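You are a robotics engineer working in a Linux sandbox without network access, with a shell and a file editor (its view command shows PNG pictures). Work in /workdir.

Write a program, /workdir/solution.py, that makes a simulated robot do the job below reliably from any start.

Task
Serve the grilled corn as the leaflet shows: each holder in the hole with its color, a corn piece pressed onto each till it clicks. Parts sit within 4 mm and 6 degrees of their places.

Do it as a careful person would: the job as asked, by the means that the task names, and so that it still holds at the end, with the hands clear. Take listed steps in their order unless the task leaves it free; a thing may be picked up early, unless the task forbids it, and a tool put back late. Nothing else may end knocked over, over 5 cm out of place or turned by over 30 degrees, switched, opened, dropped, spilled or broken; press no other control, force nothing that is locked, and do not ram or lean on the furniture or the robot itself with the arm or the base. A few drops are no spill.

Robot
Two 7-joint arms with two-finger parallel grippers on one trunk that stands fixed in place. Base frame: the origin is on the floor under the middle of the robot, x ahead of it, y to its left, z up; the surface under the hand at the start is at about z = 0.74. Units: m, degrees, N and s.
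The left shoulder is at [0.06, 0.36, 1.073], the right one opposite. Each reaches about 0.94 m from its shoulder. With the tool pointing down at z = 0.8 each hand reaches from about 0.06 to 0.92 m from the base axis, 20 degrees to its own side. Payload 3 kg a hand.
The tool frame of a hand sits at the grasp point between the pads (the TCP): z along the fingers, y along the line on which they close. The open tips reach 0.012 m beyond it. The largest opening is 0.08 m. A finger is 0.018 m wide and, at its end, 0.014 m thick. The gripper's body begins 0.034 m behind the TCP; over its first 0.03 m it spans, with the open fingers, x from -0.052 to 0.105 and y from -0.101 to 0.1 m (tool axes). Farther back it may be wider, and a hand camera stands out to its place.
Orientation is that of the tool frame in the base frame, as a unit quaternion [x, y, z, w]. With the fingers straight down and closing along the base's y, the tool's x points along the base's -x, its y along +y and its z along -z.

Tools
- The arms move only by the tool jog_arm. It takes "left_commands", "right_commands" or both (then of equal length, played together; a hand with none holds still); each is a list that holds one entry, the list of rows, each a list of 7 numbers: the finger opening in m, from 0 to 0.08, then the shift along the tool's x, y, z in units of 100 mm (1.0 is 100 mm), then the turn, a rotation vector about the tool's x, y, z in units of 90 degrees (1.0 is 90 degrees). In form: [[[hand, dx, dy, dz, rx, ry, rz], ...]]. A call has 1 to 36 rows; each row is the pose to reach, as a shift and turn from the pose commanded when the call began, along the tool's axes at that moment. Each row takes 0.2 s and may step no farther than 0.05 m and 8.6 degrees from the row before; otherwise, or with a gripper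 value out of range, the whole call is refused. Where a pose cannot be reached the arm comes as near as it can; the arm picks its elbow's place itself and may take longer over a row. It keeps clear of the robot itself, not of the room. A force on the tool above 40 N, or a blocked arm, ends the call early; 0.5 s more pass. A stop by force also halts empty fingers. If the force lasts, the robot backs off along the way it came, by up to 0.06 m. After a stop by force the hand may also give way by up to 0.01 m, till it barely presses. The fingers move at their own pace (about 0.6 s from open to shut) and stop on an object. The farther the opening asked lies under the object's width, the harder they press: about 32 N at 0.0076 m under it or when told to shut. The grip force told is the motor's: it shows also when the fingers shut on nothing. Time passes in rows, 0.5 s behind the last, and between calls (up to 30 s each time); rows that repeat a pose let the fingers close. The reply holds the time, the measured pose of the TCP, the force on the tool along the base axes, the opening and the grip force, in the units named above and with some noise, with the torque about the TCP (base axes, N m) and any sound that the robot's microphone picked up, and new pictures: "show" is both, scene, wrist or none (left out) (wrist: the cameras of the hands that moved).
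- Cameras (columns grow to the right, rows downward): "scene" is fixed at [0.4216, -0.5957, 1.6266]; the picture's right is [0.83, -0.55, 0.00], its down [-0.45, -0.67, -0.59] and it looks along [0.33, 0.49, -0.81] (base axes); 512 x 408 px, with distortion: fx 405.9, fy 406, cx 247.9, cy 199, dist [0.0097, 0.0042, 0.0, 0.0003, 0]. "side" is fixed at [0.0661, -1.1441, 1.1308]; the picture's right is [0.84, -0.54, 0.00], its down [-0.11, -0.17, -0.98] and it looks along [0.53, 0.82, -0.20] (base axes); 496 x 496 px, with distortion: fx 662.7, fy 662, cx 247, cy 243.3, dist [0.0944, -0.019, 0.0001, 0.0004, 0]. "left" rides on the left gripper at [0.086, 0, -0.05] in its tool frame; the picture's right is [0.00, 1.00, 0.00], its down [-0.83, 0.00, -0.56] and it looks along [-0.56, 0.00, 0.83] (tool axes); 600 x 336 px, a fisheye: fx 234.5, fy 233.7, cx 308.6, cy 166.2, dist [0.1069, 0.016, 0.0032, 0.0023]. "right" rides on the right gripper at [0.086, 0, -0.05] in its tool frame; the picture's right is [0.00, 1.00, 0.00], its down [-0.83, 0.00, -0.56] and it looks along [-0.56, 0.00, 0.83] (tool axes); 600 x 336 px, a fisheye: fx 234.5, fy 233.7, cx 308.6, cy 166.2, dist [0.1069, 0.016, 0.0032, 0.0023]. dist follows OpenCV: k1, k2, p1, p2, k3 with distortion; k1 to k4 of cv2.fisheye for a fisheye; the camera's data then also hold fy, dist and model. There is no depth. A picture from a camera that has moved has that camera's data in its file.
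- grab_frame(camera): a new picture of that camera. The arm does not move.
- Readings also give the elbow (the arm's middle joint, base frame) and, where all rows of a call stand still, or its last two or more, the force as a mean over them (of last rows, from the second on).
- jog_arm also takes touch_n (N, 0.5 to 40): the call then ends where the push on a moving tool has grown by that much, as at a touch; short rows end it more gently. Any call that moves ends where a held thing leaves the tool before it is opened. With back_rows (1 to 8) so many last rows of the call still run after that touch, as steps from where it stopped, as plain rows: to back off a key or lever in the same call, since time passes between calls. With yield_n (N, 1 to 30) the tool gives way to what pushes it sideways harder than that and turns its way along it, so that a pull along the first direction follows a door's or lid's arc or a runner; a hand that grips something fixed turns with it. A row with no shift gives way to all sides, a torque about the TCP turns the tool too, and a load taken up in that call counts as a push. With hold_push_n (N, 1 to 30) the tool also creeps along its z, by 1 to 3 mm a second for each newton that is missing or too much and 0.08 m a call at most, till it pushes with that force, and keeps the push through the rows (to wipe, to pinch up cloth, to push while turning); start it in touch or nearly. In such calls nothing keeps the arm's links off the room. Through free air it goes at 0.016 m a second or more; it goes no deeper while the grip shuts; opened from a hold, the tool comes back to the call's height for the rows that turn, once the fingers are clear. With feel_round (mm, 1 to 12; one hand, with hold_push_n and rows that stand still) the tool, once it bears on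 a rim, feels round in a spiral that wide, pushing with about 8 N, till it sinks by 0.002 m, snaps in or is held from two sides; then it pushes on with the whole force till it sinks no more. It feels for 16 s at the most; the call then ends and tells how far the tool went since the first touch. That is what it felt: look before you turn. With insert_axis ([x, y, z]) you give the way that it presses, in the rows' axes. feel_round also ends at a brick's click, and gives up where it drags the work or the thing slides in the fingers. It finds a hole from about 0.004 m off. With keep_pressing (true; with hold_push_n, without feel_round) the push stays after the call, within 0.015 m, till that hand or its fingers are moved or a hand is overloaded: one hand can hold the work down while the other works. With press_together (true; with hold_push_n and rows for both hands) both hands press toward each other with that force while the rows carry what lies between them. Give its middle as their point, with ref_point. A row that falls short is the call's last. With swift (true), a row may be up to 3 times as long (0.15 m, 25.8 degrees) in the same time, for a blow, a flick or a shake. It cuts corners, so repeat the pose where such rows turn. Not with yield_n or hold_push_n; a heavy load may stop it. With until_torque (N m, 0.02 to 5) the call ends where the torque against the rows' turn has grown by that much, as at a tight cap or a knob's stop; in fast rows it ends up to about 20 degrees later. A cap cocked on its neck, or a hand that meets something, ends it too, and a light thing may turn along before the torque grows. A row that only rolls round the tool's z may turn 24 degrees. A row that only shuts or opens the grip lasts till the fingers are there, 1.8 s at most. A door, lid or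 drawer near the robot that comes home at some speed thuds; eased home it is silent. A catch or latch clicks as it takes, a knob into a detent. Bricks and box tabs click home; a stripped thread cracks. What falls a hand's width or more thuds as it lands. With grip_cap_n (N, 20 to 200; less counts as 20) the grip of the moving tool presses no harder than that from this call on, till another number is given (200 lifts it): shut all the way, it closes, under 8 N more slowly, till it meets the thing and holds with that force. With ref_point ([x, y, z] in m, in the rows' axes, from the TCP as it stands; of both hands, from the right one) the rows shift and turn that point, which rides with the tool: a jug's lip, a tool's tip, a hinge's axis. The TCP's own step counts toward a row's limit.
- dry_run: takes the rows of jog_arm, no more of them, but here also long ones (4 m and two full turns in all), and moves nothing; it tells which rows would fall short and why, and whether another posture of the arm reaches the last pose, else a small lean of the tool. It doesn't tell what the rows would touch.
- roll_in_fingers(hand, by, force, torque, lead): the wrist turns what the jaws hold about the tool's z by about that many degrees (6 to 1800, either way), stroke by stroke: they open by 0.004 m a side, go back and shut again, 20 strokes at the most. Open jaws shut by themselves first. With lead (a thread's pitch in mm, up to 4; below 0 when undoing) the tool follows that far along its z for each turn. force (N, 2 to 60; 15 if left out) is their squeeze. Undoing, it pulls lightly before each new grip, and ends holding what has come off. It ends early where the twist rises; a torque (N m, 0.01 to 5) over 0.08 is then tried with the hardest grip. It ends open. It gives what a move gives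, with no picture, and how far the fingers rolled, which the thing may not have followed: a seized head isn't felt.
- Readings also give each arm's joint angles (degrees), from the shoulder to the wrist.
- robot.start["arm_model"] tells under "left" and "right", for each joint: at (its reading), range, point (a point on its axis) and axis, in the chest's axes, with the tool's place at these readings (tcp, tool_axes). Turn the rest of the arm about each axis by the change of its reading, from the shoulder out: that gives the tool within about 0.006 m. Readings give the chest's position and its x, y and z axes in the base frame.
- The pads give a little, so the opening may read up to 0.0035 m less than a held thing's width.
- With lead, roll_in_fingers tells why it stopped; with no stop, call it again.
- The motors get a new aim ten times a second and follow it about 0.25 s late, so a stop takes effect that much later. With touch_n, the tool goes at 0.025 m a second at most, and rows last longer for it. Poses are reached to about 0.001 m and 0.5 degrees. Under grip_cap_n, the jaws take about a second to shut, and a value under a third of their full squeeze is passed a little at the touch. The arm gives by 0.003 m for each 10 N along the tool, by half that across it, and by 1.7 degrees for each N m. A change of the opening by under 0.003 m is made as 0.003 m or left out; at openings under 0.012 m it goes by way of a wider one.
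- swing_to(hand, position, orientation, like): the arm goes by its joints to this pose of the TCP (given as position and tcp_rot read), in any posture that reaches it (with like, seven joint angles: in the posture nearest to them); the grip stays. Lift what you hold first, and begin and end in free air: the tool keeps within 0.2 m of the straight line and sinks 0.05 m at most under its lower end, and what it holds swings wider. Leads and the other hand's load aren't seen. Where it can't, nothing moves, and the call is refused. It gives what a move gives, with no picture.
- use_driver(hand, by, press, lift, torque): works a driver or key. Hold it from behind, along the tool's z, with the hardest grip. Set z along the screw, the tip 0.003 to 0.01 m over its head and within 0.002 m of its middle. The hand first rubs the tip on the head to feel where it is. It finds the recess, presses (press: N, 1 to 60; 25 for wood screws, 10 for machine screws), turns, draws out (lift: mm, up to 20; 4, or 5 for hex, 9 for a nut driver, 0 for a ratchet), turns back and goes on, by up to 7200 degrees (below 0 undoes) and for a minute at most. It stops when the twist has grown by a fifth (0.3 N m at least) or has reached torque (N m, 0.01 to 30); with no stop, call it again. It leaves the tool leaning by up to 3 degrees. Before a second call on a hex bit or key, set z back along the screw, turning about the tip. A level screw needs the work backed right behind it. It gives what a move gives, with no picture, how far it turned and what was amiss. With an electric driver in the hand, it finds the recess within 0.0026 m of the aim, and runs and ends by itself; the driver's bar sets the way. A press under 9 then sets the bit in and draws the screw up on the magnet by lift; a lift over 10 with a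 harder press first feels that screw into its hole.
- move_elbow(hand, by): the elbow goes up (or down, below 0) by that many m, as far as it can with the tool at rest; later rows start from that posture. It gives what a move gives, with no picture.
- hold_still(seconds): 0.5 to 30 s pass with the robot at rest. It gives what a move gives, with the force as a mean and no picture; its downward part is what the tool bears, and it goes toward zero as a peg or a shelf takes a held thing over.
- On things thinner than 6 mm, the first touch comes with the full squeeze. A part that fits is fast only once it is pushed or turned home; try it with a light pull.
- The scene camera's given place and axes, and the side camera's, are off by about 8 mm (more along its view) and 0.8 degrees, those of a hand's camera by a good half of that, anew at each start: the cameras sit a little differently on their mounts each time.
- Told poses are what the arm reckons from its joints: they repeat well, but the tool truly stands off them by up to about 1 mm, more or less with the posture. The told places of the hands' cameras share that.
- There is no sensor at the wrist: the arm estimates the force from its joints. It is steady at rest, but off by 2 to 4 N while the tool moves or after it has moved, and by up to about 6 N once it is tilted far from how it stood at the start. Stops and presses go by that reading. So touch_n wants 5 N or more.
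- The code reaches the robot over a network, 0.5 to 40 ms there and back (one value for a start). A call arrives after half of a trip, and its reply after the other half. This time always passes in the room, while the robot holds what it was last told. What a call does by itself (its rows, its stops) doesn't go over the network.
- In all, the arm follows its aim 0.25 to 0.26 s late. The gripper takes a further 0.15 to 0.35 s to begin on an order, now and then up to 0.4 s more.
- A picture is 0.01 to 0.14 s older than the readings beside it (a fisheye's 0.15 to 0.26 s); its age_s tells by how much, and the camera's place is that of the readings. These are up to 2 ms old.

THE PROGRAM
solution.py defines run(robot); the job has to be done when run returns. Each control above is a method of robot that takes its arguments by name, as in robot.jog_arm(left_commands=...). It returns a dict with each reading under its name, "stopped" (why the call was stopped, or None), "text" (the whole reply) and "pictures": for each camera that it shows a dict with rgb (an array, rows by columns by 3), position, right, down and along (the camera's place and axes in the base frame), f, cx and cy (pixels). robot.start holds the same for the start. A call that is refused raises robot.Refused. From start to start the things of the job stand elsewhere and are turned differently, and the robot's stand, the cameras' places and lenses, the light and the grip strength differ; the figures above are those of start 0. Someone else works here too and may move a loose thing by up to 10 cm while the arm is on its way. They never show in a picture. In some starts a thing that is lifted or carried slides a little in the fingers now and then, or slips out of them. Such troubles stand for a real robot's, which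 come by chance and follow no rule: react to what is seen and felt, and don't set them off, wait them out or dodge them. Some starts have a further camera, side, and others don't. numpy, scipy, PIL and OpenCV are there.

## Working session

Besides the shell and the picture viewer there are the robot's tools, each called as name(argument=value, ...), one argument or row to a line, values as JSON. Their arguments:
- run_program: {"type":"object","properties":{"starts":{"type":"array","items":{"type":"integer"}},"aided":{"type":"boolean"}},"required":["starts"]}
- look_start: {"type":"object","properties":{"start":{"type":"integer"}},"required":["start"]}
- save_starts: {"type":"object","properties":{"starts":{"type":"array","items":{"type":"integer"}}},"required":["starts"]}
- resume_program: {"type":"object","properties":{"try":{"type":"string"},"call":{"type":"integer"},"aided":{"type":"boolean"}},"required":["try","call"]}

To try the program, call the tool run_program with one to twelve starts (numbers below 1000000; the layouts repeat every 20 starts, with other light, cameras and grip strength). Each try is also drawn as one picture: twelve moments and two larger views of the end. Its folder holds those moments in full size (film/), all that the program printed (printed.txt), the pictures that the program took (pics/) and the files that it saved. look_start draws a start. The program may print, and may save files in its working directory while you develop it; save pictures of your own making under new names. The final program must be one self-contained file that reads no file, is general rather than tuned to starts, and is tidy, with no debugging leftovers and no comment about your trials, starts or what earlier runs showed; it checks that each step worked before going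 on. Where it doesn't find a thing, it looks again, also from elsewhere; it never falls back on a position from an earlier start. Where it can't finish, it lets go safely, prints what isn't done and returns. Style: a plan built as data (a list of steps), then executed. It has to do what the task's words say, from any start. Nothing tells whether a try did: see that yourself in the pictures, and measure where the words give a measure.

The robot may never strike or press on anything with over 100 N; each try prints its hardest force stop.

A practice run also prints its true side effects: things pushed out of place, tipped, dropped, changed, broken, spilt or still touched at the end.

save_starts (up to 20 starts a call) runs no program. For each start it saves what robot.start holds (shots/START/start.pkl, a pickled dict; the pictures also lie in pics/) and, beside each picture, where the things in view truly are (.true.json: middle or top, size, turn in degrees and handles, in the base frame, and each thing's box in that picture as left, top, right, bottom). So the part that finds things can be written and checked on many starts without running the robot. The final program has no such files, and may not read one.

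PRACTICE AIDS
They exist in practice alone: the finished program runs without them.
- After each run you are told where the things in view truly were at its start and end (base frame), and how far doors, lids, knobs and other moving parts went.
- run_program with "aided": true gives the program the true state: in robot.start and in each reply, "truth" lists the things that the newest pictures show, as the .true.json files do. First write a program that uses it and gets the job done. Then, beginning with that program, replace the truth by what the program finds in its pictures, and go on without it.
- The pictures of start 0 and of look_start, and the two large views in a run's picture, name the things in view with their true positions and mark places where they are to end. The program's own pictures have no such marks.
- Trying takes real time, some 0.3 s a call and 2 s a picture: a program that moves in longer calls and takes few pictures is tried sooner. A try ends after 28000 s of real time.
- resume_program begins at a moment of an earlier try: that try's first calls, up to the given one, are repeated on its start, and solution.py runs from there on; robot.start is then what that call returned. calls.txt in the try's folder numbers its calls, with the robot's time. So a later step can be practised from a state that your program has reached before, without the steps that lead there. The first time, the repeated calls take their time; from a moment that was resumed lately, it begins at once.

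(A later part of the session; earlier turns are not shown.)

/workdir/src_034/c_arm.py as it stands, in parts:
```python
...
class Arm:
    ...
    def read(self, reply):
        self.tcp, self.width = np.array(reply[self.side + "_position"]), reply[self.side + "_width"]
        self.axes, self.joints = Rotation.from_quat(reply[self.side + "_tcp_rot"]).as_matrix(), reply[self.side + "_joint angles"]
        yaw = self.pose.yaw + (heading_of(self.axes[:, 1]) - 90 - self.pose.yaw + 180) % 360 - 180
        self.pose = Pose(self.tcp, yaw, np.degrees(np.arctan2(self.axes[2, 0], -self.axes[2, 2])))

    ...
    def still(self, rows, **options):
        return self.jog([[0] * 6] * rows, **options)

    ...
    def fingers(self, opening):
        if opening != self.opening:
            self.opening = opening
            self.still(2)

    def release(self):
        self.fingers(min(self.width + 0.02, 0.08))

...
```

```bash
cd /workdir; grep -n "^    def \|^def \|^class " src/e_job.py; sed -n '/def insert/,/def press_on/p' src/e_job.py | head -90; sed -n 235,290p src/c_arm.py
```

```text
16:class Job:
17:    def __init__(self, robot):
33:    def seat(self, shape, hole):
36:    def seated(self):
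39:    def planner(self, without=None):
48:    def free_spots(self, part, goal):
60:    def update(self, old, new):
64:    def holds(self, arm):
69:    def travel(self, arm, goal):
76:    def fly(self, arm, goal):
100:    def is_parked(arm):
103:    def park(self, arm):
108:    def look_from(self, arm, pose):
122:    def survey(self, arm, views):
125:    def set_up_camera(self, arm):
144:    def chart_table(self, pictures):
151:    def sight_seated(self, pictures, shape, hole, reach=0.004):
159:    def find_anywhere(self, pictures, shape, colour, most, far):
169:    def find_holders(self, pictures):
185:    def find_corn(self, pictures):
193:    def survey_anew(self):
197:    def find_loose(self, shape, pictures):
206:    def take_stock(self):
214:    def look_at_stand(self, arm):
220:    def find_stand_again(self, pictures):
225:    def look_again(self, shape, hole):
240:    def sight(self, picture, part):
251:    def tell_ends(self, part):
279:    def parts_for(self, shape, hole):
282:    def next_leg(self, part, goal, hole):
300:    def choose(self, shape, hole):
315:    def nudge(self, part):
329:    def pick(self, transfer):
360:    def lift(self):
372:    def leave(self, pose):
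378:    def held_in(self, picture):
381:    def sight_grip(self, pictures, knocked=False):
393:    def deliver(self):
424:    def sight_place(self, picture, shape, hole):
435:    def check_load(self):
439:    def insert_holder(self, arm, seated, depth):
453:    def press_corn(self, arm, seated):
468:    def set_down(self, arm, at_rest, slid=0.0):
475:    def put_back(self):
480:    def back_off(self):
487:    def let_go(self):
498:    def attempt(self, action, *arguments):
516:    def fetch(self, shape, hole):
519:    def fill(self, shape, hole):
541:    def clear_hands(self):
545:    def holes_for(self, shape):
551:    def report(self):
557:def note(*args):
561:def run(robot):
    def insert_holder(self, arm, seated, depth):
        """Sinks the holder into its hole. It goes slowly past the rim, since a hard touch there swings it."""
        arm.lower(seated.raised(depth + 0.012), within=0.0005)
        if arm.feel_towards(seated.raised(depth - 0.01), force=6, step=0.0015):
            note("rim", arm, seated)
            arm.press_down(8, 3, feel_round=5)
            note("feel", arm, seated)
        else:
            arm.feel_towards(seated.raised(-0.008))
        note("insert", arm, seated)
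        self.check_load()
        if arm.tcp[2] > seated.tcp[2] + depth - 0.012:
            raise Trouble("the holder did not go into the hole")

    def press_corn(self, arm, seated):
        arm.lower(seated.raised(HOLDER.length - HEAD_TOP + 0.012), within=0.001)
        clicks = arm.clicks
        arm.feel_towards(seated.raised(-0.01))
        note("touch", arm, seated)
        if arm.tcp[2] > seated.tcp[2] + 0.02:
            raise Trouble("the corn piece missed the spike")
        for force in (22, 28, 32):
            if arm.clicks == clicks:
                arm.press_down(force, 9)
                note("press", arm, seated, arm.clicks - clicks)
        self.check_load()
        if arm.clicks == clicks:
            raise Trouble("the corn piece did not click")

    def set_down(self, arm, at_rest, slid=0.0):
        touched = arm.feel_towards(at_rest.raised(-0.012), force=6, step=0.0025)
        note("setdown", arm, at_rest, touched)
        self.check_load()
        if not touched or arm.tcp[2] > at_rest.tcp[2] + slid + 0.012:
            raise Trouble("the part did not come to rest")

    def put_back(self):
        """Returns the held part to where it was picked up."""
        self.load.goal, self.load.place, self.load.hole = self.load.part, self.load.pick, None
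        self.deliver()

    def back_off(self):
        """After trouble: empty hands open, and all hands rise clear."""
        for arm in self.arms:
            if arm.opening == 0 and not self.holds(arm):
                arm.release()
            arm.rise()

    def let_go(self):
        """Lowers a part that is still held until it touches, where there is the most room, and leaves it there."""
        load, arm, planner = self.load, self.load.arm, self.planner()
        poses = [replace(load.pick, tcp=spot + 0.16 * UP) for spot in self.free_spots(load.part, load.part)]
        poses = [pose for pose in poses if planner.allows(arm, pose)] or [load.pick.raised(0.08)]
        self.travel(arm, max(poses, key=lambda pose: min(apart(pose.tcp, ball) for ball in planner.balls)))
        arm.feel_towards(arm.pose.at_height(TABLE), force=6)
        arm.release()
        self.load = None
        arm.rise()

    def attempt(self, action, *arguments):
        """Runs an action and tells whether it worked; after trouble the hands are brought clear."""
        try:
            action(*arguments)
            return True
        except Trouble as trouble:
            print(f"{action.__name__.replace('_', ' ')}: {trouble}")
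            self.troubles += trouble.weight
            if isinstance(trouble, Slip):
                self.load = None
            elif self.load:
                self.load.troubles += 1
            if action != self.back_off:
                self.attempt(self.back_off)
            return False

    # -- the steps of the plan

    def fetch(self, shape, hole):
        self.pick(self.choose(shape, hole))

    def fill(self, shape, hole):
        """Brings a holder, or a corn piece, to one hole; after trouble it looks again and goes on."""
        if shape is CORN and hole not in self.done[HOLDER]:
            return
        self.troubles, worked = 0, True
        remedies = (self.deliver, self.deliver, self.deliver, self.put_back, self.let_go)
        self.tries.clear()
        for _ in range(MOST_ACTIONS):
            if hole in self.done[shape] or self.troubles >= MOST_TROUBLES or sum(arm.bumps for arm in self.arms) >= MOST_BUMPS:
                break
        self.still(rows, hold_push_n=force, insert_axis=[float(v) for v in -UP @ self.axes], **options)

    def look(self):
        reply = self.still(1, show="wrist")
        return Picture(reply["pictures"][self.side], self.camera, self.tcp, self.axes, self.width)
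```

resume_program(
  try="038_start633",
  call=84,
)

```text
start 633: the program ran to its end; ended at 157 s after 0 calls; force stops 0; side effects: holder white is still touched; picture: runs/043_start633/film.png
truly, at the start (base frame, m): corn stand middle [0.668, -0.016, 0.763], turned -176.0 degrees; red corn holder middle [0.651, 0.343, 0.801], turned -85.0 degrees; white corn holder middle [0.781, 0.233, 0.801], turned -85.0 degrees; blue corn holder middle [0.661, 0.223, 0.801], turned -85.0 degrees; green corn holder middle [0.771, 0.352, 0.801], turned -85.0 degrees; purple corn holder middle [0.716, 0.288, 0.801], turned -85.0 degrees; grilled corn piece middle [0.793, -0.316, 0.78], turned 90.0 degrees; grilled corn piece middle [0.793, -0.448, 0.78], turned 90.0 degrees; grilled corn piece middle [0.727, -0.382, 0.78], turned 90.0 degrees; grilled corn piece middle [0.661, -0.316, 0.78], turned 90.0 degrees; grilled corn piece middle [0.534, -0.383, 0.764], turned -9.0 degrees; black prep tray middle [0.716, 0.288, 0.752], turned -85.0 degrees; brown prep tray middle [0.727, -0.382, 0.745], turned -90.0 degrees; corn leaflet middle [0.963, -0.07, 0.873], turned -90.0 degrees
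truly, at the end (base frame, m): corn stand middle [0.668, -0.016, 0.763], turned -176.0 degrees; red corn holder middle [0.789, -0.033, 0.812], turned -112.0 degrees; white corn holder middle [0.726, 0.013, 0.812], turned -104.0 degrees; blue corn holder middle [0.661, 0.223, 0.801], turned -85.0 degrees; green corn holder middle [0.771, 0.352, 0.801], turned -85.0 degrees; purple corn holder middle [0.716, 0.288, 0.801], turned -85.0 degrees; grilled corn piece middle [0.793, -0.316, 0.78], turned 90.0 degrees; grilled corn piece middle [0.793, -0.448, 0.78], turned 90.0 degrees; grilled corn piece middle [0.727, -0.382, 0.78], turned 90.0 degrees; grilled corn piece middle [0.661, -0.316, 0.78], turned 90.0 degrees; grilled corn piece middle [0.534, -0.383, 0.764], turned -9.0 degrees; corn leaflet middle [0.963, -0.07, 0.873], turned -90.0 degrees; black prep tray middle [0.716, 0.288, 0.752], turned -85.0 degrees; brown prep tray middle [0.727, -0.382, 0.745], turned -90.0 degrees
stopped in row 7 (left hand): the force on the tool changed by as much as was asked; the commanded pose now lies on the row's line, as far along as the tool got
['left_position: [0.7262, 0.0127, 0.8426]', 'left_wrist_force: [0.6, -0.4, 1.2]', 'left_width: 0.0043', 'right_position: [0.6002, -0.5302, 1.1793]', 'right_wrist_force: [2.0, -0.7, 0.1]', 'right_width: 0.0799', 'chest position: [0.0, -0.0, 1.0729]', "stopped in row 7 (left hand): the force on the tool changed by as much as was asked; the commanded pose now lies on the row's line, as far along as the tool got"]
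```

resume_program(
  try="038_start633",
  call=108,
)

```text
start 633: the program ran to its end; ended at 189 s after 0 calls; force stops 0; side effects: holder blue is still touched; picture: runs/044_start633/film.png
truly, at the start (base frame, m): corn stand middle [0.668, -0.016, 0.763], turned -176.0 degrees; red corn holder middle [0.651, 0.343, 0.801], turned -85.0 degrees; white corn holder middle [0.781, 0.233, 0.801], turned -85.0 degrees; blue corn holder middle [0.661, 0.223, 0.801], turned -85.0 degrees; green corn holder middle [0.771, 0.352, 0.801], turned -85.0 degrees; purple corn holder middle [0.716, 0.288, 0.801], turned -85.0 degrees; grilled corn piece middle [0.793, -0.316, 0.78], turned 90.0 degrees; grilled corn piece middle [0.793, -0.448, 0.78], turned 90.0 degrees; grilled corn piece middle [0.727, -0.382, 0.78], turned 90.0 degrees; grilled corn piece middle [0.661, -0.316, 0.78], turned 90.0 degrees; grilled corn piece middle [0.534, -0.383, 0.764], turned -9.0 degrees; black prep tray middle [0.716, 0.288, 0.752], turned -85.0 degrees; brown prep tray middle [0.727, -0.382, 0.745], turned -90.0 degrees; corn leaflet middle [0.963, -0.07, 0.873], turned -90.0 degrees
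truly, at the end (base frame, m): corn stand middle [0.668, -0.016, 0.763], turned -176.0 degrees; red corn holder middle [0.789, -0.033, 0.812], turned -112.0 degrees; white corn holder middle [0.726, 0.013, 0.812], turned -104.0 degrees; blue corn holder middle [0.669, -0.041, 0.812], turned -90.0 degrees; green corn holder middle [0.771, 0.352, 0.801], turned -85.0 degrees; purple corn holder middle [0.716, 0.288, 0.801], turned -85.0 degrees; grilled corn piece middle [0.793, -0.316, 0.78], turned 90.0 degrees; grilled corn piece middle [0.793, -0.448, 0.78], turned 90.0 degrees; grilled corn piece middle [0.727, -0.382, 0.78], turned 90.0 degrees; grilled corn piece middle [0.661, -0.316, 0.78], turned 90.0 degrees; grilled corn piece middle [0.534, -0.383, 0.764], turned -9.0 degrees; corn leaflet middle [0.963, -0.07, 0.873], turned -90.0 degrees; black prep tray middle [0.716, 0.288, 0.752], turned -85.0 degrees; brown prep tray middle [0.727, -0.382, 0.745], turned -90.0 degrees
stopped in row 7 (left hand): the force on the tool changed by as much as was asked; the commanded pose now lies on the row's line, as far along as the tool got
['left_position: [0.669, -0.0414, 0.8424]', 'left_wrist_force: [1.0, 0.2, 0.5]', 'left_width: 0.0043', 'right_position: [0.6002, -0.5301, 1.1794]', 'right_wrist_force: [1.8, -0.3, 0.3]', 'right_width: 0.0799', 'chest position: [0.0, -0.0, 1.0729]', "stopped in row 7 (left hand): the force on the tool changed by as much as was asked; the commanded pose now lies on the row's line, as far along as the tool got"]
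```

resume_program(
  try="038_start633",
  call=110,
)

```text
start 633: the program ran to its end; ended at 191 s after 0 calls; force stops 1, the hardest at 40 N; side effects: none; picture: runs/045_start633/film.png
truly, at the start (base frame, m): corn stand middle [0.668, -0.016, 0.763], turned -176.0 degrees; red corn holder middle [0.651, 0.343, 0.801], turned -85.0 degrees; white corn holder middle [0.781, 0.233, 0.801], turned -85.0 degrees; blue corn holder middle [0.661, 0.223, 0.801], turned -85.0 degrees; green corn holder middle [0.771, 0.352, 0.801], turned -85.0 degrees; purple corn holder middle [0.716, 0.288, 0.801], turned -85.0 degrees; grilled corn piece middle [0.793, -0.316, 0.78], turned 90.0 degrees; grilled corn piece middle [0.793, -0.448, 0.78], turned 90.0 degrees; grilled corn piece middle [0.727, -0.382, 0.78], turned 90.0 degrees; grilled corn piece middle [0.661, -0.316, 0.78], turned 90.0 degrees; grilled corn piece middle [0.534, -0.383, 0.764], turned -9.0 degrees; black prep tray middle [0.716, 0.288, 0.752], turned -85.0 degrees; brown prep tray middle [0.727, -0.382, 0.745], turned -90.0 degrees; corn leaflet middle [0.963, -0.07, 0.873], turned -90.0 degrees
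truly, at the end (base frame, m): corn stand middle [0.668, -0.016, 0.763], turned -176.0 degrees; red corn holder middle [0.789, -0.033, 0.812], turned -112.0 degrees; white corn holder middle [0.726, 0.013, 0.812], turned -104.0 degrees; blue corn holder middle [0.669, -0.04, 0.812], turned -91.0 degrees; green corn holder middle [0.771, 0.352, 0.801], turned -85.0 degrees; purple corn holder middle [0.716, 0.288, 0.801], turned -85.0 degrees; grilled corn piece middle [0.793, -0.316, 0.78], turned 90.0 degrees; grilled corn piece middle [0.793, -0.448, 0.78], turned 90.0 degrees; grilled corn piece middle [0.727, -0.382, 0.78], turned 90.0 degrees; grilled corn piece middle [0.661, -0.316, 0.78], turned 90.0 degrees; grilled corn piece middle [0.534, -0.383, 0.764], turned -9.0 degrees; corn leaflet middle [0.963, -0.07, 0.873], turned -90.0 degrees; black prep tray middle [0.716, 0.288, 0.752], turned -85.0 degrees; brown prep tray middle [0.727, -0.382, 0.745], turned -90.0 degrees
None
['left_position: [0.6683, -0.0415, 0.9147]', 'left_wrist_force: [0.3, -1.6, -1.4]', 'left_width: 0.0245', 'right_position: [0.6003, -0.5301, 1.1793]', 'right_wrist_force: [2.6, -0.2, 1.1]', 'right_width: 0.0799', 'chest position: [0.0001, -0.0, 1.0729]', 'stops so far: 1, the hardest at 40 N']
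```

```bash
cd /workdir; sed -n 60,107p src/e_job.py; sed -n 360,424p src/e_job.py
```

```text
    def update(self, old, new):
        self.loose = [new if part is old else part for part in self.loose]
        return new

    def holds(self, arm):
        return self.load is not None and self.load.arm is arm

    # -- moving about

    def travel(self, arm, goal):
        """Goes to a pose with the other arm parked."""
        for other in self.arms:
            if other is not arm:
                self.park(other)
        self.fly(arm, goal)

    def fly(self, arm, goal):
        """Up, across and down to a pose, over everything near the way."""
        start, height = arm.pose, 0.0
        if self.stand is None:
            height = max(start.tcp[2], goal.tcp[2])
        elif apart(start.tcp, goal.tcp) > 0.012 or np.hypot(goal.yaw - start.yaw, goal.pitch - start.pitch) > 8:
            balls = self.planner().balls
            tops = balls[:, 2] + balls[:, 3]
            for pose in (arm.drawn_in(start.towards(goal, share)) for share in np.linspace(0, 1, 12)):
                hang = -(box_corners(hand_boxes(0.08)) @ pose.axes[2]).min()
                if self.holds(arm):
                    held = self.load.grip.holding(self.load.part, np.zeros(3), pose.axes).balls()
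                    hang = max(hang, np.max(held[:, 3] - held[:, 2]) + 0.012)
                for point, needs in ((pose.tcp, hang + 0.018), (pose.wrist, 0.11 + pose.tcp[2] - pose.wrist[2])):
                    near = np.linalg.norm(balls[:, :2] - point[:2], axis=1) < 0.17
                    height = max(height, np.max(tops[near], initial=SOCKET_TOP + 0.01) + needs)
        if start.tcp[2] < height - 0.004:
            arm.move(start.at_height(height))
        for pose in (goal.at_height(height), goal) if goal.tcp[2] < height - 0.004 else (goal,):
            if height:
                arm.straighten()
            arm.move(pose)

    @staticmethod
    def is_parked(arm):
        return np.linalg.norm(arm.tcp - PARKED[arm.side]) < 0.02

    def park(self, arm):
        if not self.is_parked(arm):
            arm.rise()
            self.fly(arm, Pose(PARKED[arm.side], 0.0))

    def lift(self):
        """Lifts the gripped part a little; if it slides in the fingers, it goes straight down again."""
        load, arm = self.load, self.load.arm
        grasp, gripped = arm.pose, arm.width
        arm.move(grasp.raised(0.04))
        slid = math.dist(self.sight_grip([arm.look()]).foot, load.grip.foot)
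        if slid > 0.012 or arm.width < gripped - 0.003:
            self.set_down(arm, grasp, slid)
            self.leave(grasp)
            self.loose.append(load.part)
            raise Trouble("the part slid in the fingers and was put back")

    def leave(self, pose):
        """Opens the hand, which stands near the pose, and rises clear of the part."""
        arm, self.load = self.load.arm, None
        arm.release()
        arm.move(pose.raised(0.075))

    def held_in(self, picture):
        return self.load.grip.holding(self.load.part, picture.tcp, picture.axes)

    def sight_grip(self, pictures, knocked=False):
        """Checks that the part is still held, and measures how it sits in the fingers now."""
        self.check_load()
        load = self.load
        if not -60 < load.grip.lean < 25:    # the fingers hide too much of it
            return load.grip
        fits = [holder_in_hand(picture, self.held_in(picture), knocked) if load.part.shape is HOLDER
                else corn_in_hand(picture, *load.first_sight) for picture in pictures]
        seen, picture = max(zip(fits, pictures), key=lambda pair: pair[0].score)
        note("held", picture, load, seen)
        return Grip.of(seen, picture.tcp, picture.axes) if seen.score > 0.55 else load.grip

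    def deliver(self):
        """Brings the held part over its goal, measures both, and sets it in, on or down."""
        load, arm, shape, hole = self.load, self.load.arm, self.load.part.shape, self.load.hole
        goal = self.seat(shape, hole) if hole else load.goal
        if apart(goal.middle, load.goal.middle) > 0.012:
            option = self.planner().best_pose(arm, goal, load.grip, picking=False)
            if option is None:
                raise Trouble("the place is out of reach with this grip")
            load.goal, load.place = goal, option[1]
        self.travel(arm, load.grip.pose(goal, load.place.yaw).raised(0.085 if hole else 0.045))
        picture = arm.look()
        load.grip = self.sight_grip([picture])
        if hole:
            place = self.sight_place(picture.without([self.held_in(picture)]), shape, hole)
            goal = replace(goal, foot=at_height(place, goal.foot[2]))
        pose = load.grip.pose(goal, load.place.yaw)
        if sunk(goal):
            self.insert_holder(arm, pose, sunk(goal))
        elif hole:
            self.press_corn(arm, pose)
        else:
            arm.lower(pose.raised(0.027), within=0.001)
            self.set_down(arm, pose)
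        self.leave(pose)
        if not hole:
            self.loose.append(goal)
        elif self.sight_seated([arm.look()], shape, hole):
            self.done[shape].add(hole)
        else:
            raise Trouble("the part is not seen at its place")

    def sight_place(self, picture, shape, hole):
```

resume_program(
  try="038_start633",
  call=109,
)

```text
start 633: the program ran to its end; ended at 190 s after 0 calls; force stops 1, the hardest at 40 N; side effects: none; picture: runs/046_start633/film.png
truly, at the start (base frame, m): corn stand middle [0.668, -0.016, 0.763], turned -176.0 degrees; red corn holder middle [0.651, 0.343, 0.801], turned -85.0 degrees; white corn holder middle [0.781, 0.233, 0.801], turned -85.0 degrees; blue corn holder middle [0.661, 0.223, 0.801], turned -85.0 degrees; green corn holder middle [0.771, 0.352, 0.801], turned -85.0 degrees; purple corn holder middle [0.716, 0.288, 0.801], turned -85.0 degrees; grilled corn piece middle [0.793, -0.316, 0.78], turned 90.0 degrees; grilled corn piece middle [0.793, -0.448, 0.78], turned 90.0 degrees; grilled corn piece middle [0.727, -0.382, 0.78], turned 90.0 degrees; grilled corn piece middle [0.661, -0.316, 0.78], turned 90.0 degrees; grilled corn piece middle [0.534, -0.383, 0.764], turned -9.0 degrees; black prep tray middle [0.716, 0.288, 0.752], turned -85.0 degrees; brown prep tray middle [0.727, -0.382, 0.745], turned -90.0 degrees; corn leaflet middle [0.963, -0.07, 0.873], turned -90.0 degrees
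truly, at the end (base frame, m): corn stand middle [0.668, -0.016, 0.763], turned -176.0 degrees; red corn holder middle [0.789, -0.033, 0.812], turned -112.0 degrees; white corn holder middle [0.726, 0.013, 0.812], turned -104.0 degrees; blue corn holder middle [0.669, -0.041, 0.812], turned -91.0 degrees; green corn holder middle [0.771, 0.352, 0.801], turned -85.0 degrees; purple corn holder middle [0.716, 0.288, 0.801], turned -85.0 degrees; grilled corn piece middle [0.793, -0.316, 0.78], turned 90.0 degrees; grilled corn piece middle [0.793, -0.448, 0.78], turned 90.0 degrees; grilled corn piece middle [0.727, -0.382, 0.78], turned 90.0 degrees; grilled corn piece middle [0.661, -0.316, 0.78], turned 90.0 degrees; grilled corn piece middle [0.534, -0.383, 0.764], turned -9.0 degrees; corn leaflet middle [0.963, -0.07, 0.873], turned -90.0 degrees; black prep tray middle [0.716, 0.288, 0.752], turned -85.0 degrees; brown prep tray middle [0.727, -0.382, 0.745], turned -90.0 degrees
stopped in row 1 (left hand): the force on the tool passed its limit at 40 N (the readings are from after the stop); the commanded pose is now the measured one
['left_position: [0.669, -0.0415, 0.8437]', 'left_wrist_force: [0.7, -0.6, -0.9]', 'left_width: 0.0103', 'right_position: [0.6004, -0.53, 1.1796]', 'right_wrist_force: [1.8, -0.2, 0.0]', 'right_width: 0.0799', 'chest position: [-0.0001, 0.0001, 1.0729]', 'stops so far: 1, the hardest at 40 N', 'stopped in row 1 (left hand): the force on the tool passed its limit at 40 N (the readings are from after the stop); the commanded pose is now the measured one']
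```

```bash
cd /workdir; grep -n "fingers(\|release()" src/*.py; python3 - <<'EOF'
p='/workdir/src/c_arm.py'; s=open(p).read()
old='''            self.opening = opening
            self.still(2)

    def release(self):'''
new='''            self.opening = opening
            if self.still(2)["stopped"]:    # a stop by force halts the fingers
                self.still(2)

    def release(self):'''
assert s.count(old)==1
open(p,'w').write(s.replace(old,new))
EOF
python3 dev/final.py; diff solution.py dev/solution_038.py; cp solution.py dev/solution_047.py; sed -n 329,359p src/e_job.py
```

```text
src/b_vision.py:447:def close_under_fingers(picture, holder):
src/b_vision.py:480:    if close_under_fingers(picture, holder):
src/c_arm.py:226:    def fingers(self, opening):
src/c_arm.py:232:        self.fingers(min(self.width + 0.02, 0.08))
src/e_job.py:322:            arm.fingers(0.0)
src/e_job.py:334:        arm.fingers(open_to_pick(part))
src/e_job.py:352:        arm.fingers(0.0)
src/e_job.py:375:        arm.release()
src/e_job.py:484:                arm.release()
src/e_job.py:494:        arm.release()
unused in shut_on {'tcp', 'part', 'axes'}
1684 lines; longest 139
965,966c965
<             if self.still(2)["stopped"]:    # a stop by force halts the fingers
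<                 self.still(2)
---
>             self.still(2)
    def pick(self, transfer):
        """Takes the part if it is where the transfer expects it; if it is not, notes its new place."""
        note("transfer", transfer)
        arm, part, shape = transfer.arm, transfer.part, transfer.part.shape
        self.tries[arm, transfer.grip] += 1
        arm.fingers(open_to_pick(part))
        self.travel(arm, transfer.pick.backed(LOOK_BACK[shape]))
        seen = self.sight(arm.look(), part)
        if apart(seen.middle, part.middle) > 0.006 or angle_between(seen.axis, part.axis) > 10:
            return
        pose = transfer.grip.pose(seen, transfer.pick.yaw)
        arm.move(pose.backed(LOOK_BACK[shape] - 0.01), within=0.001)
        if arm.feel_towards(pose) and in_shadow(seen):
            self.tries.update({(each, transfer.grip): MOST_TRIES for each in self.arms})
            if arm.tcp[2] < pose.tcp[2] + 0.009:    # a finger on a tray's rim is still deep enough
                pose = arm.pose.backed(0.001)
                arm.move(pose, within=0.001)
        picture = arm.look()
        there = seen if in_shadow(seen) else refine([picture.without([], self.stand)], seen, on_table(0.006), above=hidden_under(seen))
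        note("there", picture, seen, there)
        if np.linalg.norm(arm.tcp - pose.tcp) > 0.003 or there.score < 0 or apart(there.middle, seen.middle) > 0.008:
            arm.move(pose.backed(LOOK_BACK[shape]))
            raise Trouble(f"the {part.colour} part is not between the fingers")
        arm.fingers(0.0)
        if not any(least < arm.width < most for least, most in shape.widths):
            raise Trouble(f"the fingers closed to {arm.width:.4f} m on the {part.colour} part")
        self.loose.remove(seen)
        grip = transfer.grip.shut_on(there if shape is CORN and not seen.lying else seen, arm.tcp, arm.axes)
        self.load = replace(transfer, part=seen, grip=grip, first_sight=(picture, there))
        self.lift()
```

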